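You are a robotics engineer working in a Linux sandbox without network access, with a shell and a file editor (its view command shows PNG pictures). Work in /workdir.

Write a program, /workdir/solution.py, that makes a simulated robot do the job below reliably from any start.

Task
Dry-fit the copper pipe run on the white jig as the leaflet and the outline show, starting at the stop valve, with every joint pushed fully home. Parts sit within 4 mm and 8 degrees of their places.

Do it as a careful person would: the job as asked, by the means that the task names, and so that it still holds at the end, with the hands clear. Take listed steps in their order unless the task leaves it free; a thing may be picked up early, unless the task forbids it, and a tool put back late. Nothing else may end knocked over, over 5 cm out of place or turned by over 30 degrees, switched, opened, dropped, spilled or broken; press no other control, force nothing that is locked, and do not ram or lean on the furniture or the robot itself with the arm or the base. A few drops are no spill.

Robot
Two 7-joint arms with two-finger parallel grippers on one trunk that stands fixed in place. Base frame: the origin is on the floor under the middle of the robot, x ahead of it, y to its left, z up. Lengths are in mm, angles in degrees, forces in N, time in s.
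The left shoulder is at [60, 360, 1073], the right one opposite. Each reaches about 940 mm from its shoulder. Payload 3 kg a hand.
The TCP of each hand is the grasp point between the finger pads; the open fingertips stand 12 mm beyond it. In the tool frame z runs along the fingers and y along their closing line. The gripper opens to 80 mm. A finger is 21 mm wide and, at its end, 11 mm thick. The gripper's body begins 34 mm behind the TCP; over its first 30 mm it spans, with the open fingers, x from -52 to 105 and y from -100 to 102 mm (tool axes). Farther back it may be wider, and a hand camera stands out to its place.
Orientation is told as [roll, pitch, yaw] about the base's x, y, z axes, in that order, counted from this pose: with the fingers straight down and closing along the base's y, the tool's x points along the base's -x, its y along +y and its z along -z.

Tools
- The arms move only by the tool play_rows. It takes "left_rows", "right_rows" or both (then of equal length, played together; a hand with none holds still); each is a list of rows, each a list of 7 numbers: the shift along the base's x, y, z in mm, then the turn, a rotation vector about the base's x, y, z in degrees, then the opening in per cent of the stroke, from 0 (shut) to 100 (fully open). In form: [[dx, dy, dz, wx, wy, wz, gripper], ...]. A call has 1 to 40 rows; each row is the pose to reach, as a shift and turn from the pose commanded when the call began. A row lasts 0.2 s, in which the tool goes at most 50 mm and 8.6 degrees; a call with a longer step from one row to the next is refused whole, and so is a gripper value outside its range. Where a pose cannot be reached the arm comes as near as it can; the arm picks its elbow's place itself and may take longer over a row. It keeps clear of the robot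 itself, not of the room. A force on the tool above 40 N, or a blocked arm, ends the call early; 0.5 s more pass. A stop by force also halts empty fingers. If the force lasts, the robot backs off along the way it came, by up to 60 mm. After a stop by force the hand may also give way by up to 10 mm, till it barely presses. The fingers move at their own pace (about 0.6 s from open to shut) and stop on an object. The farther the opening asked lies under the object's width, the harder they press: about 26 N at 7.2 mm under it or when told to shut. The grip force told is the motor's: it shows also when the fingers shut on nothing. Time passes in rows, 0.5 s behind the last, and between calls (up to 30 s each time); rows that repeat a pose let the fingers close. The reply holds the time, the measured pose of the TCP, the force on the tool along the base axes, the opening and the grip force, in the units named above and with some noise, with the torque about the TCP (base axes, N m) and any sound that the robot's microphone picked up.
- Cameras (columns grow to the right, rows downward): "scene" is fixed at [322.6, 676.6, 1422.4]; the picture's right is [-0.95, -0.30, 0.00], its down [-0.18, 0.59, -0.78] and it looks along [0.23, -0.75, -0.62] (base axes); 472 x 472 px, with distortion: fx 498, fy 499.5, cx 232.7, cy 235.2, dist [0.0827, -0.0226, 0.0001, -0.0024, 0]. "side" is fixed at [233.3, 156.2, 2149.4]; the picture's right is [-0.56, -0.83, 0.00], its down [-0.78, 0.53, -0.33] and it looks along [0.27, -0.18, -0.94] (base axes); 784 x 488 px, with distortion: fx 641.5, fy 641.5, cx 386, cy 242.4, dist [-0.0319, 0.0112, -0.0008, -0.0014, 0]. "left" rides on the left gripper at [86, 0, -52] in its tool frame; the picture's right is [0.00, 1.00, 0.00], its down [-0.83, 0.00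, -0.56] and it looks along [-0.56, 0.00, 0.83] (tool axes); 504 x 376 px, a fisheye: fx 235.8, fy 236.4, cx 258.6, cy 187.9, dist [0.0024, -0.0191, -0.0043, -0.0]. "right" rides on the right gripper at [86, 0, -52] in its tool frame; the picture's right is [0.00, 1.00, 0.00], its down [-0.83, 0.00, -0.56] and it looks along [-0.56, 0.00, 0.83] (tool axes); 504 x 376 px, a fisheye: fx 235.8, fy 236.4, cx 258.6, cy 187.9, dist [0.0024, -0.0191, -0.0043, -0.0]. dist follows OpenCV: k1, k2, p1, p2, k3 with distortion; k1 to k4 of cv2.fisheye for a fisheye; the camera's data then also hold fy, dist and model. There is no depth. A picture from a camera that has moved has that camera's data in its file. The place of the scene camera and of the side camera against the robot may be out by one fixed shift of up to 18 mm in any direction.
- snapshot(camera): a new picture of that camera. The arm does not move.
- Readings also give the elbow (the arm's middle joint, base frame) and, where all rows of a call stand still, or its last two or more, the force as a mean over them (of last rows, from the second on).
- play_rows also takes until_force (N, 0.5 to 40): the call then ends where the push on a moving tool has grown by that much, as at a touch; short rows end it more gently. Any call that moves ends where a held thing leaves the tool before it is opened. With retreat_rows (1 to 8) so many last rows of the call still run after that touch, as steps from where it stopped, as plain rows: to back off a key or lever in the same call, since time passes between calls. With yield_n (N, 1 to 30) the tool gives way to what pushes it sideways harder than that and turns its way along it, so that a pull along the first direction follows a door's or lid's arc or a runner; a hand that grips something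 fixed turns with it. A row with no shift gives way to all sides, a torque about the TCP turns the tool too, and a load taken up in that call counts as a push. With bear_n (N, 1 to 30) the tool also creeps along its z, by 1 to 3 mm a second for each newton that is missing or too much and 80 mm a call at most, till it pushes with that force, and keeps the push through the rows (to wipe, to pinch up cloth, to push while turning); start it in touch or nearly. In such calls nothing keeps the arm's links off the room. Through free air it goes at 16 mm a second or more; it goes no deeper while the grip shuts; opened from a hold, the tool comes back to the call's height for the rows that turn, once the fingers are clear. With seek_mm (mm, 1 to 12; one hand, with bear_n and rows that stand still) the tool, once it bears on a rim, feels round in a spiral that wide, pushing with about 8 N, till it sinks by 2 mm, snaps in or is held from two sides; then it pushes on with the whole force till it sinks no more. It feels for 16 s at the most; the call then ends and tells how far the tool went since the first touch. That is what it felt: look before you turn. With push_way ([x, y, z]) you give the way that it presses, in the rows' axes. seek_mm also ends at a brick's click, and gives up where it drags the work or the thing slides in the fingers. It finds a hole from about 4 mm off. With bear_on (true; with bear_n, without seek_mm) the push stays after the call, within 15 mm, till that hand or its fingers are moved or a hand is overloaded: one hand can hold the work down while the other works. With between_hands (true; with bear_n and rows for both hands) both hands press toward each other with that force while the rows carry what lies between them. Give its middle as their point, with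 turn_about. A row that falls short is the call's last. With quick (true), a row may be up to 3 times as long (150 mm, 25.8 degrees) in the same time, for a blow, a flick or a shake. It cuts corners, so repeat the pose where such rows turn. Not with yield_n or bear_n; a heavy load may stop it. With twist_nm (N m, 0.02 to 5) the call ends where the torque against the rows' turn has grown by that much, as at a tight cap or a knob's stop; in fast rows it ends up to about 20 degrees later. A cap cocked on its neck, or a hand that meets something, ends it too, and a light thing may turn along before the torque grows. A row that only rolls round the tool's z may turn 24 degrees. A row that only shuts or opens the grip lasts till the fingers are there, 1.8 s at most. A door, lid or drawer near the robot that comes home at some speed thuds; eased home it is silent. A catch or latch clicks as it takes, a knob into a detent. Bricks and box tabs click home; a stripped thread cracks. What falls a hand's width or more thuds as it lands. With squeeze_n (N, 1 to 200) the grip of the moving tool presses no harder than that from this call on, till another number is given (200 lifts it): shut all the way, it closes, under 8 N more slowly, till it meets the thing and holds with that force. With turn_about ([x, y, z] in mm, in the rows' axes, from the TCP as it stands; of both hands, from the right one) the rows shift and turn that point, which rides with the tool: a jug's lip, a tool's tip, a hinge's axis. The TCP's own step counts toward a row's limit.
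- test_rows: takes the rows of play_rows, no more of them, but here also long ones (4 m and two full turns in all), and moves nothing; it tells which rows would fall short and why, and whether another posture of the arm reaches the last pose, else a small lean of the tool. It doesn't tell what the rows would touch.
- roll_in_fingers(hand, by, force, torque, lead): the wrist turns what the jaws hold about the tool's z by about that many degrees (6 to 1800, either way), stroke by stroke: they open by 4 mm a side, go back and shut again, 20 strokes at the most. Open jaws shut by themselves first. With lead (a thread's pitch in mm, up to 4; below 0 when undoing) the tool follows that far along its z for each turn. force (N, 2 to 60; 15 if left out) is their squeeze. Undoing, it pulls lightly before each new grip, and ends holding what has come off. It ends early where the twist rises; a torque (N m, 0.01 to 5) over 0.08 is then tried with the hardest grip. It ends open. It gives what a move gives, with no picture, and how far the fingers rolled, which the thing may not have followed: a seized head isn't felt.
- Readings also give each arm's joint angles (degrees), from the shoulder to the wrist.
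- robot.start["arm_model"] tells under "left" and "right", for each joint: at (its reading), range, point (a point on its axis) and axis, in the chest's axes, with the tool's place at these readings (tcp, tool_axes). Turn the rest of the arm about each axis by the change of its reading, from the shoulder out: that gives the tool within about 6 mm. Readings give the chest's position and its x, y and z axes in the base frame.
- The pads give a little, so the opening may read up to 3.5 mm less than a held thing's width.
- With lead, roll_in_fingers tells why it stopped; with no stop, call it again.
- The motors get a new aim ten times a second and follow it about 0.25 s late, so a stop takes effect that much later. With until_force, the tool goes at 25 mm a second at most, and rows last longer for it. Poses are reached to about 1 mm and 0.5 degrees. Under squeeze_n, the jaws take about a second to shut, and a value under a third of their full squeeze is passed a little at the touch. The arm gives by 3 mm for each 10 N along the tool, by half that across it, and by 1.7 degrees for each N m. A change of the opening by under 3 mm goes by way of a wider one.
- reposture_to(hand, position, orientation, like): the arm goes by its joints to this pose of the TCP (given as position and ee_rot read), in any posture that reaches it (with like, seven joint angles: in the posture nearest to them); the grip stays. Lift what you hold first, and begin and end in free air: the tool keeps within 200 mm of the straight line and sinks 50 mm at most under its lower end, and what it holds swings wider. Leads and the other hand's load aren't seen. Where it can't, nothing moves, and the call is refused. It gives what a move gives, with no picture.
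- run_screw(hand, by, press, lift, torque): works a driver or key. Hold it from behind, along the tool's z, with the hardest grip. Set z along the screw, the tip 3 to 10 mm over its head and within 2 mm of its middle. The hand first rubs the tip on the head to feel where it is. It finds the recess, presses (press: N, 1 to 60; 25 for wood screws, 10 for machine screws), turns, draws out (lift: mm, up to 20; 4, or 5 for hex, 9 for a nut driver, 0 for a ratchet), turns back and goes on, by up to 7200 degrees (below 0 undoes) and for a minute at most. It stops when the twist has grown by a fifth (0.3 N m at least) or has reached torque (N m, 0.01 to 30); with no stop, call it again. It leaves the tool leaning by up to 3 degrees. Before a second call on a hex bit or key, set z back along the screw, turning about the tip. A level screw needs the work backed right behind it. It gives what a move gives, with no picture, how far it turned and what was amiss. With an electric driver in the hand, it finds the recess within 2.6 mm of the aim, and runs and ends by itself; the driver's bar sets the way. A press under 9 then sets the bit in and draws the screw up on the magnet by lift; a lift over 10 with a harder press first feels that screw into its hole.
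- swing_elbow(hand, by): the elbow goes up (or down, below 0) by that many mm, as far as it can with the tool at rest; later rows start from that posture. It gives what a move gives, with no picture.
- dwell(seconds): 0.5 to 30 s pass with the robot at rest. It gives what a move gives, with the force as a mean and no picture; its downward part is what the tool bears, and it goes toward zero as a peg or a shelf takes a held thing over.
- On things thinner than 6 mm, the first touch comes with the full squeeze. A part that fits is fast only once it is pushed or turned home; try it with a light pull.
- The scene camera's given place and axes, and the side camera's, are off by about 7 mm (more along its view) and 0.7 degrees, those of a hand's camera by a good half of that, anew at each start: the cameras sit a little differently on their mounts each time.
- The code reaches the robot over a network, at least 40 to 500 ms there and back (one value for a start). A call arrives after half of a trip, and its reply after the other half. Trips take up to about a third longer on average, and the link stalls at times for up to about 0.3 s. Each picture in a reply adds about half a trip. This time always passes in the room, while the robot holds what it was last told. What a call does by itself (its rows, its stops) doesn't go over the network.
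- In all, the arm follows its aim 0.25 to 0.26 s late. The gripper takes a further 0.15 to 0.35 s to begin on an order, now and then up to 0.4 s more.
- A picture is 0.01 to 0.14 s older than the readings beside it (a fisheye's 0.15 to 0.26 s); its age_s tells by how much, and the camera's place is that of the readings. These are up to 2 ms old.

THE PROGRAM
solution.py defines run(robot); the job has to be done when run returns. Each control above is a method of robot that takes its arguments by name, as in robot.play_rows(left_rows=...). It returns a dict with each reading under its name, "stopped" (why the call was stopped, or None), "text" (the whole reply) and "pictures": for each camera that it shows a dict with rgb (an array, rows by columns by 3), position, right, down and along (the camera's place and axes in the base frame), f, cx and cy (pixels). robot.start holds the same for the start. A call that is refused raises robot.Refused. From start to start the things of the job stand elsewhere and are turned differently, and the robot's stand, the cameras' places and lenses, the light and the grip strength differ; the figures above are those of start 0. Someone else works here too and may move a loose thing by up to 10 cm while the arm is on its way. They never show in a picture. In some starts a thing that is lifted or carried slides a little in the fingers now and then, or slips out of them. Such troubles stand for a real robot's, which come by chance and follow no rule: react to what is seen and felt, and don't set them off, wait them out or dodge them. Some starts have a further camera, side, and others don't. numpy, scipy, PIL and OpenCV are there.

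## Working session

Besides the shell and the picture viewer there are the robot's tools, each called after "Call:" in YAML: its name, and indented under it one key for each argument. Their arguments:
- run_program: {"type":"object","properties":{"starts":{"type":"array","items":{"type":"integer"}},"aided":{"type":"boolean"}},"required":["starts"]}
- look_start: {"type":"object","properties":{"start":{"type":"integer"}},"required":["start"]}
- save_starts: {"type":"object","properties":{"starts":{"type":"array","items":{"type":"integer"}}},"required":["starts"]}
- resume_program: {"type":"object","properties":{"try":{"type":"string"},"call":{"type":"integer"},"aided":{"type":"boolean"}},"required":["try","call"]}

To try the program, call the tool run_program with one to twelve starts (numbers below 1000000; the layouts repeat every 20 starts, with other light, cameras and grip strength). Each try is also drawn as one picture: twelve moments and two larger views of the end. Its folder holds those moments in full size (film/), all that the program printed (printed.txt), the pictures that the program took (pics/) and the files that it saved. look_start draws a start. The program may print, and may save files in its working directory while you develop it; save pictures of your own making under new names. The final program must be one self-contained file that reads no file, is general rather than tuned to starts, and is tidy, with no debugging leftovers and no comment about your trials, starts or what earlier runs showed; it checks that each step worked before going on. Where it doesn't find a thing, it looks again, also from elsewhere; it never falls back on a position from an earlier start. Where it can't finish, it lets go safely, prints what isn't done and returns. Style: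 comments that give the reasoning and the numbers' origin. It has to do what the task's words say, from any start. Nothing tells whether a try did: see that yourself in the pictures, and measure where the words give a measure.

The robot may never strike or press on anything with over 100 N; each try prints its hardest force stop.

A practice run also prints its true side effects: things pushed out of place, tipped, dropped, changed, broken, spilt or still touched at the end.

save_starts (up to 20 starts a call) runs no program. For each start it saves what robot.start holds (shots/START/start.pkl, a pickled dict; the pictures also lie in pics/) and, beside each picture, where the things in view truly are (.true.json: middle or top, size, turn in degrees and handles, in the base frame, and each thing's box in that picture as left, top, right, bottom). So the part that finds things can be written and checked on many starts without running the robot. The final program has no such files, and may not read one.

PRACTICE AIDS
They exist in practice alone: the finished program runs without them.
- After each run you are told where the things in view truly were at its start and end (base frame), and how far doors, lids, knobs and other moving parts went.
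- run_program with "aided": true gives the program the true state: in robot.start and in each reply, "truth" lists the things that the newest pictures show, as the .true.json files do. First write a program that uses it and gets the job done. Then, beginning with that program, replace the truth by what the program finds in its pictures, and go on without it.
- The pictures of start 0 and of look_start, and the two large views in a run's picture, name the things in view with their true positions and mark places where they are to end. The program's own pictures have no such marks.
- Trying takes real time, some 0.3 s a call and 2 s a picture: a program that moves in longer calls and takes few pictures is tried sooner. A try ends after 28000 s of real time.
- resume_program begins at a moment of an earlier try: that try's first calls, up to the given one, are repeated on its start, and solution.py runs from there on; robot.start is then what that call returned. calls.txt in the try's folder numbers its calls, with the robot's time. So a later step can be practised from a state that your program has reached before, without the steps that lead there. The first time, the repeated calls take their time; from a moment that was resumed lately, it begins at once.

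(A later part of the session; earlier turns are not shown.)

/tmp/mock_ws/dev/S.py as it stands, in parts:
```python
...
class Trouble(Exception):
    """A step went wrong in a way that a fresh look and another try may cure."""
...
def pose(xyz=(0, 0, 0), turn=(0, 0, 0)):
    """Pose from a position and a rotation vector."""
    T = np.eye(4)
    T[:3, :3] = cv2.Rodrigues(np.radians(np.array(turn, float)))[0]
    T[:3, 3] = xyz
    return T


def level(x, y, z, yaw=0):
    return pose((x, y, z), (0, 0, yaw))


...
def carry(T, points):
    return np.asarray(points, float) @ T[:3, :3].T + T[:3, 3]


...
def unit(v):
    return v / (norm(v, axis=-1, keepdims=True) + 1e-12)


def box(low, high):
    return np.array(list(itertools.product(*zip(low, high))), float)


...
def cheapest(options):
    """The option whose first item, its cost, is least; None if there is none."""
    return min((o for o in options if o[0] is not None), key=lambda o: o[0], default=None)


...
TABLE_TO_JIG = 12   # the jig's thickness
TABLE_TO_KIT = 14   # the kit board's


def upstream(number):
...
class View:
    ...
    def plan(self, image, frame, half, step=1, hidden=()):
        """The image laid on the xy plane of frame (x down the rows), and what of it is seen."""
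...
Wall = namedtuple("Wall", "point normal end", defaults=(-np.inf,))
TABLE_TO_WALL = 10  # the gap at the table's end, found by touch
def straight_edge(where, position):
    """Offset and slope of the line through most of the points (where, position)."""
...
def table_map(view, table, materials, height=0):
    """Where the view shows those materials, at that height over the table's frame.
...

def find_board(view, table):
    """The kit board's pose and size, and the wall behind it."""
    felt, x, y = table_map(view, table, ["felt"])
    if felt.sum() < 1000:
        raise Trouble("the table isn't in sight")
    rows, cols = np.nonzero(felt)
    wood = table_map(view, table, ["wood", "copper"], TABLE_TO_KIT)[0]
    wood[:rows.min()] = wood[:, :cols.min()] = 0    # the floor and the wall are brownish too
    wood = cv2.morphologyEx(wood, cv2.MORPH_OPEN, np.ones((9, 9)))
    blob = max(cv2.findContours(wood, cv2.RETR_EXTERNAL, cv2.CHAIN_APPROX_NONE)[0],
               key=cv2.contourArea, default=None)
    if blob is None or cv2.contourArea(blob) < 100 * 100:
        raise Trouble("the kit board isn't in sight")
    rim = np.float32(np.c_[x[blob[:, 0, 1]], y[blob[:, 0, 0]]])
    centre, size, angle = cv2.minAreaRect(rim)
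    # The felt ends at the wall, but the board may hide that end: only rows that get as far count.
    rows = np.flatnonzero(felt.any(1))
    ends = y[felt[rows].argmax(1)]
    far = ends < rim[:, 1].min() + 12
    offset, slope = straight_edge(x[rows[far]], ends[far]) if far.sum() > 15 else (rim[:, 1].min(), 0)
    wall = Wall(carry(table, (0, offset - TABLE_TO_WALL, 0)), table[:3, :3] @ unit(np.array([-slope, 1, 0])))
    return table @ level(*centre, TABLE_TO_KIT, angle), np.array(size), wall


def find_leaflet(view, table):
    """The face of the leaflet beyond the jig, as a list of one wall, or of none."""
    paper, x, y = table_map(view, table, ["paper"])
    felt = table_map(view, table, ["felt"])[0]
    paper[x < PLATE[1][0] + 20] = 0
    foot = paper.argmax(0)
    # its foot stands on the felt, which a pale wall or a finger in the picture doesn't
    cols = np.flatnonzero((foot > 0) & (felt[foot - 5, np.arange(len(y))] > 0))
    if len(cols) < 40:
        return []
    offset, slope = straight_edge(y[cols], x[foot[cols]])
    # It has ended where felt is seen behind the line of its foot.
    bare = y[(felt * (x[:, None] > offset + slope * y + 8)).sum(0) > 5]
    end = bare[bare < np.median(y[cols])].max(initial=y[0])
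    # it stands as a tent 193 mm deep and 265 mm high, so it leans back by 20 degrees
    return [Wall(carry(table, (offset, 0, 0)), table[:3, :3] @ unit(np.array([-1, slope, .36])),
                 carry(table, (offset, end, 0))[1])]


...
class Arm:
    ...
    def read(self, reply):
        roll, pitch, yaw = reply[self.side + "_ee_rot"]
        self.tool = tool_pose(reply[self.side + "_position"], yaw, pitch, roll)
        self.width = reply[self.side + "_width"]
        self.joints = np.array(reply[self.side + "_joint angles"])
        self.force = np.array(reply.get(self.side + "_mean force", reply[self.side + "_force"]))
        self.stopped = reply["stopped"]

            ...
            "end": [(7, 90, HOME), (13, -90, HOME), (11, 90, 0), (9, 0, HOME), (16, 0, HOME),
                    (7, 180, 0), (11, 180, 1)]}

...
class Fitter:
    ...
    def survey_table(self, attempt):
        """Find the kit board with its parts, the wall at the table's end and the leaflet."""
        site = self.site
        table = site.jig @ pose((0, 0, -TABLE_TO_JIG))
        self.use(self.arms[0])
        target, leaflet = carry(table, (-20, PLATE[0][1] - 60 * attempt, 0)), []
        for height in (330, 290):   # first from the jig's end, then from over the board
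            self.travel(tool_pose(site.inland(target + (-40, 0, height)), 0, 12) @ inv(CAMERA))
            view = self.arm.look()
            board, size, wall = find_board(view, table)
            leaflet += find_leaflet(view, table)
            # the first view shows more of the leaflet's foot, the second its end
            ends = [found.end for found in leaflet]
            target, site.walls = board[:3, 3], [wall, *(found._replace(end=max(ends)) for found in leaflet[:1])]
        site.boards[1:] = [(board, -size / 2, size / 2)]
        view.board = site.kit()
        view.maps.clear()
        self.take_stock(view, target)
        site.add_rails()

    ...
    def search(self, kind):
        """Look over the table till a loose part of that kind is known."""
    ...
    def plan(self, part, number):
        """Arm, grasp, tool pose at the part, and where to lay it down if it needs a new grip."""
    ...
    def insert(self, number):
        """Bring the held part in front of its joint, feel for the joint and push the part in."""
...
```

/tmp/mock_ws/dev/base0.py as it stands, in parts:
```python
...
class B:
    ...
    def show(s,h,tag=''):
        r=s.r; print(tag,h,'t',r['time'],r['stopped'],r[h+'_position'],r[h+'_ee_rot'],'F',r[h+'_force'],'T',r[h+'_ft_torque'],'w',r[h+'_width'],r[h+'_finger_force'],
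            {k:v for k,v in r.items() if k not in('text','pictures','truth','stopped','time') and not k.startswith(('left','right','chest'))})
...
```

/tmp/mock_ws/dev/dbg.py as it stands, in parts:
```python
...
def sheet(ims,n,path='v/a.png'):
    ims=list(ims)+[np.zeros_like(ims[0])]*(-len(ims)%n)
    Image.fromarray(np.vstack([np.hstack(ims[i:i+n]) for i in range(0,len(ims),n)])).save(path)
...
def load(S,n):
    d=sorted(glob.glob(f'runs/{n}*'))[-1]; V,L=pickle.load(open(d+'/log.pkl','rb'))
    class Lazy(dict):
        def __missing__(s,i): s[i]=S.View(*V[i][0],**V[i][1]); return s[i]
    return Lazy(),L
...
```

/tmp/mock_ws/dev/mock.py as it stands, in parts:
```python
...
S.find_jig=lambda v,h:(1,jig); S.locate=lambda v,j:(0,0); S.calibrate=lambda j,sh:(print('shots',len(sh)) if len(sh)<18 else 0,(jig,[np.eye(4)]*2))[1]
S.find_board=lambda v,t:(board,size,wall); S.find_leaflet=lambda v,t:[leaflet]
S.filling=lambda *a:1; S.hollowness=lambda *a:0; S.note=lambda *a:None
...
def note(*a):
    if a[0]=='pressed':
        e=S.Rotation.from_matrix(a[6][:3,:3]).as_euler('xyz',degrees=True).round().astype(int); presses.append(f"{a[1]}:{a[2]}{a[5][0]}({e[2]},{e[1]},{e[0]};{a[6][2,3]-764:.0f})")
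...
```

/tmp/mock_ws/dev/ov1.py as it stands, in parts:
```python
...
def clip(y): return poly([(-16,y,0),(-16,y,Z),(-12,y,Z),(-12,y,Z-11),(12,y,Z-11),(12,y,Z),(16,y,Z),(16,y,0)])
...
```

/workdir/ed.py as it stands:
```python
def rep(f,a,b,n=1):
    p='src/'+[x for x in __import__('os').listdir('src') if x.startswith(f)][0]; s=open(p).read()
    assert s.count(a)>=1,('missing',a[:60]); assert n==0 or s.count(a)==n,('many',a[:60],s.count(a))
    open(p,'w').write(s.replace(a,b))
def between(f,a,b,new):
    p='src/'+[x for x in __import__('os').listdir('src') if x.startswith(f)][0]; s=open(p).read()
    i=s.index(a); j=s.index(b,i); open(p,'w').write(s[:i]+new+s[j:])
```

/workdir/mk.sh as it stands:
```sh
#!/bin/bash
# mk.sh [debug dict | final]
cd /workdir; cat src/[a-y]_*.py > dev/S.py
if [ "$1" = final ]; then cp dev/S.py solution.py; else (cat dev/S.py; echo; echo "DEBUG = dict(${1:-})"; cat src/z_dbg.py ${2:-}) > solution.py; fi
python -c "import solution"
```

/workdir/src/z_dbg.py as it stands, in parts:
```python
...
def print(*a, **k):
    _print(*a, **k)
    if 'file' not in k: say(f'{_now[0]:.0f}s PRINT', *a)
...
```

```bash
cd /workdir; for k in 0 1 2 4 5 6 7 8 9 10 11 12 14 15 16 17 18 19; do grep -v "^[0-9]*:[0-9-]*[lr](" /tmp/mk/$k | cut -c1-330; done
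```

```text
== 0 (662, 161)
The run is fitted and checked.
2r 3l 4r 5r 6r 7r 8r 9r 10r 11r> 11l 12r> 12l 13r> 13l 14r> 14r 15r 16r> 16r | sim 3226s cpu 108 {'repost': 195, 'look': 122} {'viewpoint': 10, 'plan': 46, 'press': 11}
{'elbow-wall': 41, 'wrist-wall': 19, 'wrist-table': 62, 'limit': 11, 'hand-wall': 10, 'hands': 367, 'hand-leaflet': 8, 'room': 6, 'load': 12}
== 1 (662, 61)
Step 12: as it sits in the fingers, the long pipe can't be brought home.
FAILED 2r 3r 4r 5r 6r 7r 8r 9r 10r 11r> 11r 12r
== 2 (612, 111)
The run is fitted and checked.
2r 3r 4r 5r 6r 7r 8r 9r 10r 11r> 11r 12r> 12l 13r> 13l 14r> 14r 15r 16r> 16r | sim 3078s cpu 129 {'repost': 170, 'look': 122} {'viewpoint': 13, 'plan': 62, 'press': 11}
{'elbow-wall': 71, 'wrist-wall': 25, 'wrist-table': 72, 'limit': 10, 'hand-wall': 7, 'hands': 346, 'hand-leaflet': 9, 'room': 8, 'load': 12}
== 4 (512, 111)
The run is fitted and checked.
2r 3l 4r 5r 6l 7l 8r 9r 10r 11r 12r 13r> 13r 14r> 14l 15r 16r> 16l | sim 3156s cpu 104 {'repost': 217, 'look': 116} {'viewpoint': 12, 'plan': 41, 'press': 9}
{'elbow-wall': 39, 'wrist-wall': 23, 'wrist-table': 95, 'limit': 1, 'hand-wall': 9, 'hand-leaflet': 8, 'hands': 272, 'room': 8, 'load': 13}
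  !! limit (1, 12, ['grip', 'feel', 'move', '<genexpr>'])
== 5 (562, 161)
The run is fitted and checked.
2r 3r 4r 5r 6r 7r 8r 9r 10r 11r 12r 13r> 13l 14r> 14r 15r 16r> 16r | sim 2828s cpu 92 {'repost': 128, 'look': 116} {'viewpoint': 12, 'plan': 37, 'press': 10}
{'elbow-wall': 40, 'wrist-wall': 26, 'wrist-table': 71, 'limit': 5, 'hand-wall': 19, 'hands': 304, 'hand-leaflet': 6, 'room': 8, 'load': 12}
== 6 (612, 161)
The run is fitted and checked.
2r 3r 4r 5r 6r 7r 8r 9r 10r 11l 12r> 12l 13r> 13l 14r> 14r 15r 16r> 16r | sim 3072s cpu 112 {'repost': 189, 'look': 119} {'viewpoint': 12, 'plan': 52, 'press': 11}
{'elbow-wall': 28, 'wrist-wall': 20, 'wrist-table': 93, 'limit': 8, 'hand-wall': 9, 'hand-leaflet': 22, 'hands': 349, 'room': 8, 'load': 16}
  !! elbow-wall (28, '', ['persist', 'survey_jig', 'use', 'sweep'])
== 7 (512, 111)
The run is fitted and checked.
2r 3r 4r 5l 6l 7r 8r 9r 10r 11l 12r 13r> 13r 14r> 14l 15r 16r> 16l | sim 3131s cpu 110 {'repost': 209, 'look': 116} {'viewpoint': 13, 'plan': 45, 'press': 10}
{'elbow-wall': 72, 'wrist-wall': 37, 'wrist-table': 92, 'limit': 3, 'hand-wall': 10, 'hands': 257, 'hand-leaflet': 8, 'room': 8, 'load': 16}
== 8 (712, 61)
The run is fitted and checked.
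2r 3r 4r 5r 6r 7r 8r 9r 10r 11r 12r> 12l 13r> 13l 14r 15r 16r> 16r | sim 3127s cpu 100 {'repost': 191, 'look': 116} {'viewpoint': 9, 'plan': 40, 'press': 13}
{'elbow-wall': 123, 'wrist-wall': 40, 'wrist-table': 43, 'limit': 13, 'hand-wall': 6, 'hand-leaflet': 6, 'hands': 417, 'room': 6, 'load': 16}
== 9 (612, 161)
The run is fitted and checked.
2r 3r 4r 5r 6r 7r 8r 9r 10r 11r 12r> 12l 13r> 13l 14r> 14r 15r 16r> 16r | sim 3014s cpu 128 {'repost': 162, 'look': 119} {'viewpoint': 12, 'plan': 64, 'press': 12}
{'elbow-wall': 35, 'wrist-wall': 12, 'wrist-table': 84, 'limit': 11, 'hand-wall': 7, 'hand-leaflet': 7, 'hands': 305, 'room': 8, 'load': 11}
== 10 (512, 61)
The run is fitted and checked.
2r 3l 4r 5r 6r 7r 8r 9r 10r 11r 12r 13r> 13r 14r> 14l 15r 16r> 16l | sim 3122s cpu 102 {'repost': 211, 'look': 116} {'viewpoint': 12, 'plan': 39, 'press': 10}
{'elbow-wall': 112, 'wrist-wall': 49, 'wrist-table': 91, 'limit': 2, 'hand-wall': 6, 'hands': 288, 'hand-leaflet': 7, 'room': 8, 'load': 11}
== 11 (512, 111)
  REACH 16 right ['do_step', 'fit_part', 'lay_down', 'travel', 'sweep', 'play'] [ 407. -235.  814.    0.   -9.   40.] [-156.  -11.  161.  161.  -62.   -8.   29.] 2.318981815803734
Step 16: the right arm didn't get there: out of reach.
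  REACH 16 right ['do_step', 'put_aside', 'lay_down', 'travel', 'sweep', 'play'] [ 409. -206.  814.   -3.  -11.   52.] [-126.  -28.  136.  137. -122.  -28.   89.] 2.8476118347620694
Step 16: the right arm didn't get there: out of reach.
  REACH 16 right ['do_step', 'put_aside', 'lay_down', 'travel', 'sweep', 'play'] [418. -60. 814.   0.   0.  79.] [-122.  -36.  155.  112. -151.  -33.  116.] 0.0
Step 16: the right arm didn't get there: out of reach.
  REACH 16 right ['do_step', 'put_aside', 'lay_down', 'travel', 'sweep', 'play'] [419. -51. 814.  -2.  -3.  66.] [-112.  -37.  141.  117. -131.  -33.  106.] 0.387117223784472
Step 16: the right arm didn't get there: out of reach.
  REACH 16 right ['do_step', 'put_aside', 'lay_down', 'travel', 'sweep', 'play'] [420. -35. 814.  -2.  -4.  61.] [-109.  -38.  138.  118. -123.  -33.  106.] 0.443392275214463
Step 16: the right arm didn't get there: out of reach.
  REACH 16 right ['do_step', 'put_aside', 'lay_down', 'travel', 'sweep', 'play'] [420. -32. 813.  -2. -10.  82.] [-112.  -39.  145.  112. -140.  -33.  106.] 1.1767707117000885
Step 16: the right arm didn't get there: out of reach.
  REACH 16 right ['do_step', 'put_aside', 'lay_down', 'travel', 'sweep', 'play'] [420. -27. 814.  -5.  -5.  61.] [-110.  -38.  139.  117. -122.  -33.  106.] 0.6968870463838734
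Step 16: the right arm didn't get there: out of reach.
  REACH 16 right ['do_step', 'put_aside', 'lay_down', 'travel', 'sweep', 'play'] [421. -21. 813.  -1.  -9.  81.] [-110.  -39.  144.  111. -138.  -33.  106.] 0.9402570193825806
Step 16: the right arm didn't get there: out of reach.
  REACH 16 right ['do_step', 'put_aside', 'lay_down', 'travel', 'sweep', 'play'] [421. -16. 814.  -5.  -5. 105.] [-111.  -40.  146.  108. -143.  -33.  106.] 0.6608907418320333
Step 16: the right arm didn't get there: out of reach.
  REACH 16 right ['do_step', 'put_aside', 'lay_down', 'travel', 'sweep', 'play'] [421.  -6. 813.  -2.   0.  89.] [-110.  -40.  146.  107. -143.  -33.  106.] 0.0
Step 16: the right arm didn't get there: out of reach.
Stopped: the right arm didn't get there: out of reach.
  REACH 16 right ['run', 'put_aside', 'lay_down', 'travel', 'sweep', 'play'] [421.  -6. 813.  -7.  -4.  76.] [-117.  -39.  154.  105. -153.  -33.  106.] 0.6400052588754965
  REACH 16 right ['run', 'park', 'travel', 'sweep', 'play'] [422.  -8. 833.  -6.  -3.  83.] [-118.  -36.  152.  109. -143.  -33.  106.] 0.22674835223176615
Not done: step 16 (thread cap)
2r 3l 4r 5r 6r> 6l 7r 8r 9r 10r 11r> 11r 12r 13r> 13r 14r> 14r 15r 16r> | sim 2671s cpu 104 {'repost': 185, 'look': 109} {'viewpoint': 9, 'plan': 46, 'press': 6}
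{'elbow-wall': 3, 'wrist-wall': 6, 'wrist-table': 86, 'limit': 0, 'hand-wall': 8, 'hands': 258, 'hand-leaflet': 6, 'room': 8, 'load': 16}
  !! elbow-wall (3, '', ['persist', 'survey_jig', 'use', 'sweep'])
  !! wrist-wall (6, '', ['persist', 'survey_jig', 'use', 'sweep'])
  !! limit (0, 15, ['fit_part', 'pick', 'travel', 'sweep'])
== 12 (612, 161)
The run is fitted and checked.
2r 3r 4r 5r 6r 7r 8r 9r 10r 11r 12r> 12l 13r> 13l 14r> 14r 15r 16r> 16r | sim 3014s cpu 103 {'repost': 167, 'look': 119} {'viewpoint': 12, 'plan': 43, 'press': 11}
{'elbow-wall': 42, 'wrist-wall': 30, 'wrist-table': 84, 'limit': 13, 'hand-wall': 15, 'hands': 349, 'hand-leaflet': 7, 'room': 8, 'load': 16}
== 14 (562, 161)
The run is fitted and checked.
2r 3r 4r 5r 6r> 6l 7r 8r 9r 10r 11r> 11r 12r 13r> 13l 14r> 14r 15r 16r> 16r | sim 3020s cpu 99 {'repost': 161, 'look': 122} {'viewpoint': 13, 'plan': 40, 'press': 11}
{'elbow-wall': 32, 'wrist-wall': 17, 'wrist-table': 71, 'limit': 4, 'hand-wall': 6, 'hand-leaflet': 6, 'hands': 268, 'room': 8, 'load': 16}
== 15 (562, 161)
The run is fitted and checked.
2r 3r 4r 5r 6l 7l 8r 9r 10r 11r 12r 13r> 13l 14r> 14r 15r 16r> 16r | sim 2969s cpu 110 {'repost': 158, 'look': 116} {'viewpoint': 13, 'plan': 44, 'press': 12}
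{'elbow-wall': 34, 'wrist-wall': 13, 'wrist-table': 70, 'limit': 6, 'hand-wall': 2, 'hand-leaflet': 8, 'hands': 312, 'room': 8, 'load': 13}
  !! hand-wall (2, '', ['persist', 'survey_jig', 'use', 'sweep'])
== 16 (712, 111)
The run is fitted and checked.
2r 3r 4r 5r 6r 7r 8r 9r 10r 11r 12r> 12l 13r> 13l 14r> 14r 15r 16r> 16r | sim 3127s cpu 104 {'repost': 181, 'look': 119} {'viewpoint': 9, 'plan': 41, 'press': 13}
{'elbow-wall': 90, 'wrist-wall': 26, 'wrist-table': 44, 'limit': 13, 'hand-wall': 7, 'hands': 409, 'hand-leaflet': 9, 'room': 6, 'load': 16}
== 17 (612, 161)
The run is fitted and checked.
2r 3r 4r 5r 6r 7r 8r 9r 10r 11l> 11l 12r> 12l 13r> 13l 14r> 14r 15r 16r> 16r | sim 3101s cpu 108 {'repost': 179, 'look': 122} {'viewpoint': 12, 'plan': 45, 'press': 13}
{'elbow-wall': 31, 'wrist-wall': 23, 'wrist-table': 93, 'limit': 8, 'hand-wall': 11, 'hands': 350, 'hand-leaflet': 7, 'room': 8, 'load': 16}
== 18 (512, 161)
The run is fitted and checked.
2r 3r 4r 5l 6l 7r 8r 9r 10r 11l 12r 13r> 13r 14r> 14r 15r 16r> 16r | sim 2997s cpu 95 {'repost': 175, 'look': 116} {'viewpoint': 12, 'plan': 38, 'press': 10}
{'elbow-wall': 24, 'wrist-wall': -4, 'wrist-table': 84, 'limit': 0, 'hand-wall': 6, 'hands': 258, 'hand-leaflet': 13, 'room': 8, 'load': 16}
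  !! elbow-wall (24, '', ['persist', 'survey_jig', 'use', 'sweep'])
  !! wrist-wall (-4, 16, ['fit_part', 'pick', 'travel', 'sweep'])
  !! limit (0, 16, ['fit_part', 'pick', 'travel', 'sweep'])
== 19 (712, 161)
The run is fitted and checked.
2r> 2l 3r 4r 5r 6r 7r 8r 9r 10r> 10l 11r 12r> 12l 13r> 13l 14r> 14r 15r 16r> 16r | sim 3455s cpu 123 {'repost': 234, 'look': 125} {'viewpoint': 9, 'plan': 56, 'press': 13}
{'elbow-wall': 39, 'wrist-wall': 23, 'wrist-table': 49, 'limit': 12, 'hand-wall': 8, 'hand-leaflet': 8, 'hands': 368, 'room': 6, 'load': 15}
```

```bash
cd /workdir; cat src/c_see.py | sed -n 1,135p; cat dev/b2.py | head -40; grep -l "113.7 152.9\|137.3 152.9\|154.8 111.2" runs/*/trace.txt
```

```text
# ------------------------------------------------------------------ pictures

class View:
    """One picture with its camera. mount corrects the place that the camera reports.

    hand holds the pieces of the hand that are in sight, board the kit board's corners.
    """

    def __init__(self, data, mount=np.eye(4), white=(1, 1, 1), hand=(), board=()):
        u, _, vt = np.linalg.svd(np.array([data["right"], data["down"], data["along"]]).T)
        self.reported = pose(data["position"])
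        self.reported[:3, :3] = u @ vt
        self.place = self.reported @ mount
        self.data, self.hand, self.board = data, list(hand), list(board)
        self.rgb = (data["rgb"] / np.asarray(white)).astype(np.float32)
        self.maps = {}

    def project(self, points, place=None):
        q = carry(inv(self.place if place is None else place), points)
        x, y, z = q[..., 0], q[..., 1], q[..., 2]
        k = self.data["dist"]
        if self.data["model"] == "fisheye":
            r = np.hypot(x, y) + 1e-9
            t = np.arctan2(r * 1.0042, z)   # calibration finds the lenses 0.42 % longer than told
            s = t * np.polyval([*k[::-1], 1], np.minimum(t * t, 1.7)) / r
            x, y = x * s, y * s
        else:
            a, b = x / np.maximum(z, 1), y / np.maximum(z, 1)
            r2 = np.minimum(a * a + b * b, 1)
            s = np.polyval([k[4], k[1], k[0], 1], r2)
            x = a * s + 2 * k[2] * a * b + k[3] * (r2 + 2 * a * a)
            y = b * s + 2 * k[3] * a * b + k[2] * (r2 + 2 * b * b)
        return np.stack([self.data["f"] * x + self.data["cx"],
                         self.data["fy"] * y + self.data["cy"]], -1)

    def within(self, uv, margin=5):
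        """Which pixels lie in the picture, and in the 245 px circle of a fisheye."""
        rows, cols = self.rgb.shape[:2]
        ok = ((uv > margin) & (uv < (cols - margin, rows - margin))).all(-1)
        if self.data["model"] == "fisheye":
            ok &= norm(uv - (self.data["cx"], self.data["cy"]), axis=-1) < 245 - margin
        return ok

    def covered(self, pieces):
        """The pixels that those convex pieces cover."""
        mask = np.zeros(self.rgb.shape[:2], np.uint8)
        for piece in pieces:
            # a fisheye bends straight edges, so the piece is drawn through points along them
            local = carry(inv(self.place), piece)
            if local[:, 2].max() > 20:
                rim = piece[cv2.convexHull(np.float32(local[:, :2] / np.maximum(local[:, 2:], 1)),
                                           returnPoints=False)[:, 0]]
                rim = np.linspace(rim, np.roll(rim, -1, 0), 9, axis=1).reshape(-1, 3)
                cv2.fillPoly(mask, [np.int32(self.project(rim))], 1)
        return mask > 0

    def plan(self, image, frame, half, step=1, hidden=()):
        """The image laid on the xy plane of frame (x down the rows), and what of it is seen."""
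        x, y = (np.arange(-h, h + 1, step) for h in np.broadcast_to(half, 2))
        grid = carry(frame, np.stack(np.meshgrid(x, y, 0, indexing="ij"), -1)[:, :, 0])
        uv = self.project(grid).astype(np.float32)
        free = self.within(np.moveaxis(np.indices(self.rgb.shape[:2])[::-1], 0, -1))
        free = cv2.erode(np.uint8(free & ~self.covered([*self.hand, *hidden])), np.ones((5, 5)))
        return (cv2.remap(image, uv, None, cv2.INTER_LINEAR),
                cv2.remap(free, uv, None, cv2.INTER_NEAREST) > 0)

    def share(self, colour):
        """Per pixel, from 0 to 1, how much it looks like that material.

        Log colour ratios don't change with shade. With the jig as white, the hue below is
        about 0.35 on copper, 0.08 on the wood and 0 on the jig; brass is yellower than wood.
        Nearly black pixels (saddles, finger pads) have no hue to speak of, and wood looks
        yellow where its red is clipped.
        """
        if colour not in self.maps:
            r, g, b = np.log(cv2.GaussianBlur(self.rgb, (0, 0), .6) + 6).transpose(2, 0, 1)
            red, yellow = r - g, g - b
            hue = red - .45 * yellow

            def ramp(value, none, full):
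                return np.clip((value - none) / (full - none), 0, 1)

            clipped = ramp(np.float32(self.data["rgb"][..., 0]), 240, 250)

            def copper():   # over the wood, which is yellower, its white gleam counts too
                plain = ramp(hue, .12, .24) * ramp(hue, 1.1, .8) * ramp(r, 3.6, 4)
                near = cv2.dilate(np.uint8(plain > .8), np.ones((15, 15)))
                near &= self.covered(self.board) & ~self.covered(self.hand)
                return np.minimum(plain + near * ramp(yellow, .22, .14) * ramp(g, 4.7, 5), 1)

            self.maps[colour] = {
                "copper": copper,
                "red": lambda: (ramp(red - 1.5 * yellow, .1, .3) * ramp(red, .2, .3)
                                * ramp(r, 3.2, 3.6)),
                "brass": lambda: (ramp(yellow - 1.15 * red, .08, .22) * ramp(red, -.08, 0)
                                  * ramp(r, 3.3, 3.8) * (1 - clipped)),
                "warm": lambda: ramp(red + .5 * yellow, .12, .26),
                "wood": lambda: np.maximum(ramp(red, .1, .2), clipped) * ramp(yellow, .14, .26),
                "felt": lambda: ramp(red, -.08, -.2),
                "paper": lambda: ramp(np.hypot(red, yellow), .22, .12) * ramp(g, 4.1, 4.4),
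            }[colour]()
        return self.maps[colour]


def sample(image, uv):
    return cv2.remap(image, uv.astype(np.float32), None, cv2.INTER_CUBIC,
                     borderMode=cv2.BORDER_REPLICATE)


def peak(curves, index):
    """Fractional position of the top of each row near index, by a parabola."""
    index = np.clip(index, 1, curves.shape[1] - 2)
    a, b, c = (curves[np.arange(len(index)), index + k] for k in (-1, 0, 1))
    return index + np.clip(.5 * (c - a) / np.maximum(2 * b - a - c, 1e-6), -1, 1)


def outline(view, pieces, others):
    """Points on the visible silhouette of convex pieces, with their normals in the picture.

    Hulls are taken in a pinhole view aimed at the pieces. Stretches that overlap one of
    the others are left out: they are hidden, or stand against a misleading ground.
    """
    eye = view.place[:3, 3]
    ahead = np.vstack(pieces).mean(0) - eye
    distance, ahead = norm(ahead), unit(ahead)
    across = unit(np.cross(view.place[:3, 1], ahead))
    axes = np.array([across, np.cross(ahead, across), ahead]).T

    def flatten(points):    # in mm at the distance of the pieces
        q = (points - eye) @ axes
        return q[:, :2] / np.maximum(q[:, 2:], 5) * distance

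    def hull(piece):
        flat = flatten(piece)
        order = cv2.convexHull(flat.astype(np.float32), returnPoints=False)[:, 0]
import sys;sys.path.insert(0,'dev')
import S,re; from dbg import *
ims=[]
for run in sys.argv[1:]:
    V,L=load(S,run); t=open(f'runs/{run}/trace.txt').read()
    v=V[int(re.search(r"take_stock \S+ \d+ v (\d+)",t).group(1))]
    r,g,b=np.log(cv2.GaussianBlur(v.rgb,(0,0),.6)+6).transpose(2,0,1); red,yel=r-g,g-b
    def ramp(value, none, full): return np.clip((value - none) / (full - none), 0, 1)
    c=v.share('copper')
    pale=ramp(yel,.34,.24)*ramp(g,4.5,4.9)
    m=np.dstack([c,pale,pale*0])[:250,90:430]
    ims.append(np.vstack([v.data['rgb'][:250,90:430],(m*255).astype(np.uint8)]))
    w=v.share('wood')[:250,90:430]>.9; print(run,np.percentile(yel[:250,90:430][w],[5,50,95]).round(2),np.percentile(g[:250,90:430][w],[5,50,95]).round(2))
sheet(ims,3)
runs/021_start3/trace.txt
runs/031_start13/trace.txt
runs/036_start13/trace.txt
```

```bash
cd /workdir; cat dev/dbg.py; cat > dev/b3.py <<'EOF'
import sys;sys.path.insert(0,'dev')
import S,re; from dbg import *
ims=[]
for run in sys.argv[1:]:
    V,L=load(S,run); t=open(f'runs/{run}/trace.txt').read()
    i=int(re.search(r"take_stock \S+ \d+ v (\d+)",t).group(1))
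    jig=[l for l in L if l['who']=='cal'][0]['r'][0]; table=jig@S.pose((0,0,-12))
    for v in V[i-1:i+1]:
        v.board=[]; v.maps.clear()
        rgb,_=v.plan(v.data['rgb'],table@S.pose((50,-350,14)),(350,500),2)
        w=S.table_map(v,table,['wood','copper'],14)[0]; f=S.table_map(v,table,['felt'])[0]
        ims.append(np.vstack([rgb[:300,40:360],np.dstack([w,f,0*w])[:300,40:360]*200]))
sheet(ims,4)
EOF
python dev/b3.py 036_start13 031_start13; ls -t v | head -2
```

```text
import numpy as np, cv2
from PIL import Image
def overlay(S,view,kind,T,others=(),size=300,extra=True):
    pts,uv,n=S.outline(view,[S.carry(T,p) for p in kind.pieces],others)
    al=view.project(S.carry(T,kind.cloud)); lo,hi=al.min(0),al.max(0); c=(lo+hi)/2; h=max(hi-lo)/2*1.15+8; k=size/2/h
    M=np.array([[k,0,size/2-k*c[0]],[0,k,size/2-k*c[1]]])
    im=cv2.warpAffine(np.ascontiguousarray(view.data['rgb']),M,(size,size),flags=cv2.INTER_CUBIC)
    for p in uv@M[:,:2].T+M[:,2]: cv2.circle(im,(int(p[0]*16),int(p[1]*16)),10,(0,255,255),-1,cv2.LINE_AA,4)
    if not extra: return im
    m=cv2.warpAffine(view.share(kind.colour),M,(size,size))
    return np.vstack([im,np.repeat((m*255).astype(np.uint8)[...,None],3,2)])
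def sheet(ims,n,path='v/a.png'):
    ims=list(ims)+[np.zeros_like(ims[0])]*(-len(ims)%n)
    Image.fromarray(np.vstack([np.hstack(ims[i:i+n]) for i in range(0,len(ims),n)])).save(path)
def show(S,T):
    from scipy.spatial.transform import Rotation
    return np.r_[T[:3,3],Rotation.from_matrix(T[:3,:3]).as_euler('xyz',degrees=True)].round(2).tolist()
import pickle,glob
def load(S,n):
    d=sorted(glob.glob(f'runs/{n}*'))[-1]; V,L=pickle.load(open(d+'/log.pkl','rb'))
    class Lazy(dict):
        def __missing__(s,i): s[i]=S.View(*V[i][0],**V[i][1]); return s[i]
    return Lazy(),L
def kinds(S): return {k.name:k for k in (S.SHORT,S.MEDIUM,S.LONG,S.TEE,S.ELBOW,S.STOP_END,S.ADAPTOR,S.CAP)}
a.png
b.pngTraceback (most recent call last):
  File "/workdir/dev/b3.py", line 8, in <module>
    for v in V[i-1:i+1]:
             ~^^^^^^^^^
  File "/workdir/dev/dbg.py", line 22, in __missing__
    def __missing__(s,i): s[i]=S.View(*V[i][0],**V[i][1]); return s[i]
                               ~~~~~~^^^^^^^^^^^^^^^^^^^^
TypeError: S.View() argument after ** must be a mapping, not tuple
```

```bash
cd /workdir; sed -i 's/for v in V\[i-1:i+1\]:/for v in (V[i-1],V[i]):/' dev/b3.py; python dev/b3.py 036_start13 031_start13
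```

```text
(no output)
```

View /workdir/v/a.png

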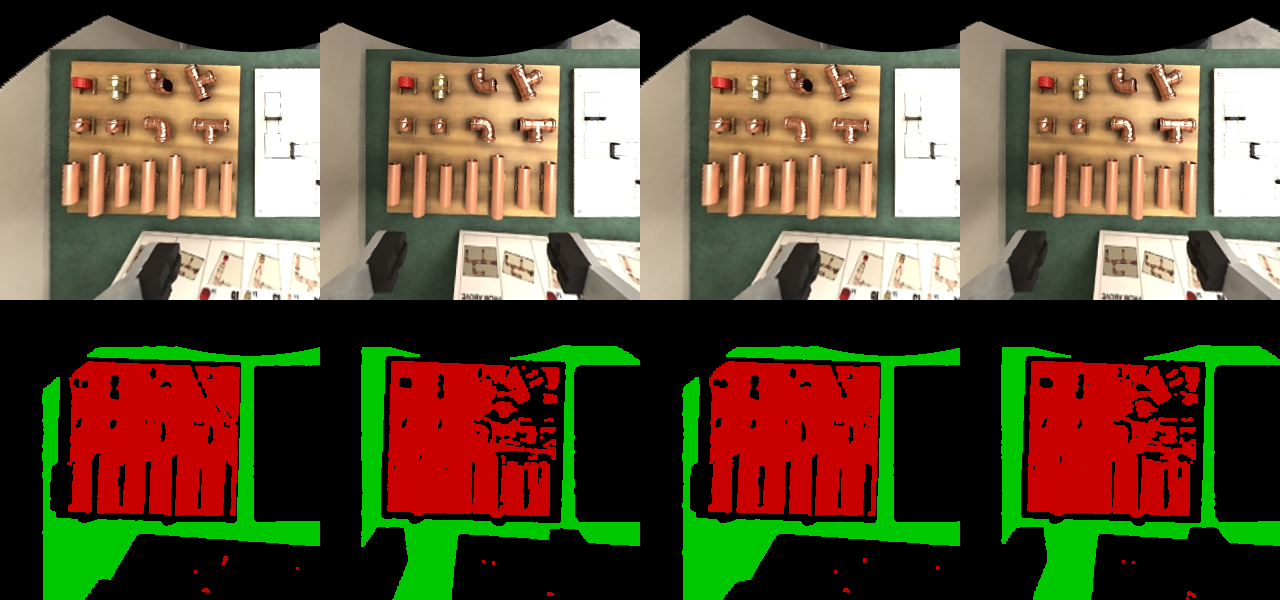

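```bash
cd /workdir; cat > /tmp/e2.py <<'EOF'
from ed import *
between('d', 'def find_board(view, table):', 'def find_leaflet', '''def find_board(view, table):
    """The kit board's pose, and the wall behind it."""
    felt, x, y = table_map(view, table, ["felt"])
    # A gleam can hide the wood's colour, so what counts most is the step to the felt all round.
    green, wood = (np.float32(table_map(view, table, materials, TABLE_TO_KIT)[0])
                   for materials in (["felt"], ["wood", "copper"]))
    cells, options = np.moveaxis(np.mgrid[-240:241:2, -240:241:2], 0, -1), []
    for yaw in range(-90, 90):
        beyond = (abs(cells @ level(0, 0, 0, yaw)[:2, :2]) - KIT).max(-1)
        step, top = np.clip(beyond, -1, 1) * (abs(beyond) < 10), beyond < 0
        score = sum(cv2.filter2D(mask, -1, kernel / kernel.clip(0).sum(), borderType=cv2.BORDER_CONSTANT)
                    for mask, kernel in ((green, step), (wood, top)))
        row, col = np.unravel_index(score.argmax(), score.shape)
        options.append((-score.max(), level(x[row], y[col], TABLE_TO_KIT, yaw)))
    score, board = cheapest(options)
    note("board", -score)
    if -score < .8 or felt.sum() < 1000:
        raise Trouble("the kit board isn't in sight")
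    # The felt ends at the wall, but the board may hide that end: only rows that get as far count.
    least = carry(board, box((*-KIT, 0), (*KIT, 0)))[:, 1].min()
    rows = np.flatnonzero(felt.any(1))
    ends = y[felt[rows].argmax(1)]
    far = ends < least + 12
    offset, slope = straight_edge(x[rows[far]], ends[far]) if far.sum() > 15 else (least, 0)
    normal = table[:3, :3] @ unit(np.array([-slope, 1, 0]))
    return table @ board, Wall(carry(table, (0, offset - TABLE_TO_WALL, 0)), normal)


''')
rep('b', '''TABLE_TO_KIT = 14   # the kit board's
''', '''TABLE_TO_KIT = 14   # the kit board's
KIT = np.array([153, 168])      # half the kit board's size
''')
rep('h', 'board, size, wall = find_board(view, table)', 'board, wall = find_board(view, table)')
rep('h', 'site.boards[1:] = [(board, -size / 2, size / 2)]', 'site.boards[1:] = [(board, -KIT, KIT)]')
rep('h', '(7, 180, 0), (11, 180, 1)]}', '(7, 180, 0), (11, 180, 0)]}')
EOF
PYTHONPATH=$PYTHONPATH:/workdir python /tmp/e2.py; ./mk.sh; sed -i 's/S.find_board=lambda v,t:(board,size,wall)/S.find_board=lambda v,t:(board,wall)/' dev/mock.py
cat > dev/b4.py <<'EOF'
import sys;sys.path.insert(0,'dev')
import S,re,time; from dbg import *
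ims=[]; sc=[0]; S.note=lambda *a:sc.__setitem__(0,a[1])
for run in sys.argv[1:]:
    run=run.split('/')[-1]
    try:
        V,L=load(S,run); t=open(f'runs/{run}/trace.txt').read()
        i=int(re.search(r"take_stock \S+ \d+ v (\d+)",t).group(1)); jig=[l for l in L if l['who']=='cal'][0]['r'][0]
    except Exception as e: continue
    table=jig@S.pose((0,0,-12)); out=[]
    for v in (V[i-1],V[i]):
        v.board=[]; v.maps.clear(); t0=time.time()
        b,w=S.find_board(v,table); out.append((np.round(show(S,S.inv(jig)@b))[[0,1,5]].tolist(),round(float(sc[0]),2),round(S.carry(S.inv(jig),w.point)[1])))
    rgb,_=v.plan(v.data['rgb'],b,200,1.6); rgb=rgb.copy(); cv2.rectangle(rgb,(int(32/1.6),int(47/1.6)),(int(368/1.6),int(353/1.6)),(0,0,255),1); ims.append(rgb)
    print(run,out,re.search(r"survey_table.*(\[[^\]]*\] \[[^\]]*\])\n",t).group(1),round(time.time()-t0,1))
sheet(ims,6)
EOF
python dev/b4.py runs/02[1-9]* runs/03*
```

```text
021_start18 [([-12.0, -478.0, 2.0], 1.56, -692), ([-12.0, -488.0, 2.0], 1.47, -696)] [-10.8 -485.8 2.0 0.0 0.0 1.8] [153.8 167.7] 3.3
024_start2 [([6.0, -494.0, -1.0], 1.41, -693), ([8.0, -496.0, -1.0], 1.31, -695)] [9.5 -505.1 2.0 0.0 0.0 88.0] [168.2 154.5] 3.4
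025_start22 [([6.0, -494.0, -1.0], 1.5, -692), ([8.0, -498.0, -1.0], 1.46, -697)] [8.9 -504.1 2.0 0.0 0.0 88.5] [169.0 154.1] 3.4
027_start0 [([-22.0, -484.0, -0.0], 1.52, -695), ([-22.0, -496.0, -0.0], 1.44, -696)] [-22.0 -492.0 2.0 0.0 0.0 90.0] [168.0 154.0] 3.5
027_start18 [([-12.0, -478.0, 2.0], 1.55, -694), ([-10.0, -488.0, 2.0], 1.46, -696)] [-9.9 -486.0 2.0 0.0 0.0 1.4] [153.7 168.5] 3.5
027_start19 [([-8.0, -480.0, -3.0], 1.57, -696), ([-8.0, -488.0, -3.0], 1.54, -698)] [-7.9 -488.4 2.0 0.0 0.0 87.1] [168.4 153.8] 3.5
027_start3 [([-16.0, -460.0, 5.0], 1.35, -689), ([-16.0, -476.0, 4.0], 1.38, -694)] [-15.2 -469.9 2.0 0.0 0.0 4.8] [155.8 169.1] 3.4
027_start8 [([-30.0, -448.0, 1.0], 1.5, -694), ([-30.0, -458.0, 1.0], 1.46, -696)] [-29.7 -455.3 2.0 0.0 0.0 1.3] [153.6 168.0] 3.5
028_start0 [([-22.0, -484.0, -0.0], 1.5, -696), ([-22.0, -496.0, -0.0], 1.43, -696)] [-22.0 -492.0 2.0 0.0 0.0 90.0] [168.0 154.0] 3.5
029_start1 [([-8.0, -474.0, 8.0], 1.49, -692), ([-8.0, -476.0, 7.0], 1.38, -696)] [-6.5 -483.3 2.0 0.0 0.0 7.5] [155.3 169.1] 3.5
029_start2 [([6.0, -494.0, -1.0], 1.44, -690), ([10.0, -496.0, -1.0], 1.32, -695)] [10.8 -504.3 2.0 0.0 0.0 88.0] [169.4 155.2] 3.4
029_start5 [([2.0, -472.0, 3.0], 1.58, -692), ([4.0, -480.0, 3.0], 1.46, -696)] [4.7 -479.7 2.0 0.0 0.0 3.5] [153.8 167.3] 3.4
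029_start6 [([-26.0, -480.0, 1.0], 1.54, -694), ([-26.0, -486.0, 1.0], 1.49, -696)] [-23.0 -486.0 2.0 0.0 0.0 90.0] [168.0 153.0] 3.5
029_start7 [([-20.0, -462.0, 6.0], 1.53, -694), ([-18.0, -470.0, 5.0], 1.47, -696)] [-18.0 -469.2 2.0 0.0 0.0 5.5] [154.5 168.9] 3.4
029_start8 [([-30.0, -448.0, 1.0], 1.5, -694), ([-30.0, -458.0, 1.0], 1.48, -696)] [-29.3 -455.7 2.0 0.0 0.0 1.1] [153.6 167.9] 3.5
031_start11 [([-20.0, -488.0, 4.0], 1.49, -692), ([-20.0, -490.0, 3.0], 1.41, -696)] [-19.5 -497.9 2.0 0.0 0.0 3.4] [154.3 169.3] 3.4
031_start13 [([-22.0, -460.0, -1.0], 1.51, -694), ([-22.0, -466.0, -1.0], 1.46, -696)] [-22.5 -495.7 2.0 0.0 0.0 88.4] [137.3 152.9] 3.5
031_start16 [([-34.0, -480.0, 2.0], 1.42, -692), ([-36.0, -492.0, 1.0], 1.44, -696)] [-35.2 -488.2 2.0 0.0 0.0 1.4] [156.9 168.7] 3.5
031_start9 [([-4.0, -490.0, -1.0], 1.52, -694), ([-2.0, -492.0, -2.0], 1.42, -696)] [-3.3 -499.0 2.0 0.0 0.0 88.5] [169.0 154.2] 3.3
034_start3 [([-16.0, -460.0, 5.0], 1.39, -689), ([-16.0, -476.0, 4.0], 1.38, -694)] [-15.2 -470.3 2.0 0.0 0.0 4.8] [155.6 168.6] 3.3
035_start3 [([-16.0, -460.0, 5.0], 1.37, -688), ([-16.0, -476.0, 4.0], 1.38, -694)] [-14.8 -470.0 2.0 0.0 0.0 4.8] [155.5 168.8] 3.4
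036_start10 [([-16.0, -482.0, 0.0], 1.56, -694), ([-16.0, -492.0, 0.0], 1.45, -697)] [-15.0 -490.0 2.0 0.0 0.0 90.0] [168.0 153.0] 3.5
036_start12 [([-16.0, -478.0, 8.0], 1.52, -692), ([-14.0, -480.0, 8.0], 1.44, -696)] [-12.8 -484.4 2.0 0.0 0.0 8.6] [154.3 169.4] 3.5
036_start13 [([-22.0, -460.0, -1.0], 1.51, -694), ([-22.0, -466.0, -2.0], 1.42, -697)] [-22.4 -520.8 2.0 0.0 0.0 87.6] [113.7 152.9] 3.6
036_start4 [([2.0, -454.0, -3.0], 1.55, -692), ([4.0, -462.0, -2.0], 1.41, -696)] [5.4 -461.8 2.0 0.0 0.0 87.1] [168.4 154.4] 4.1
```

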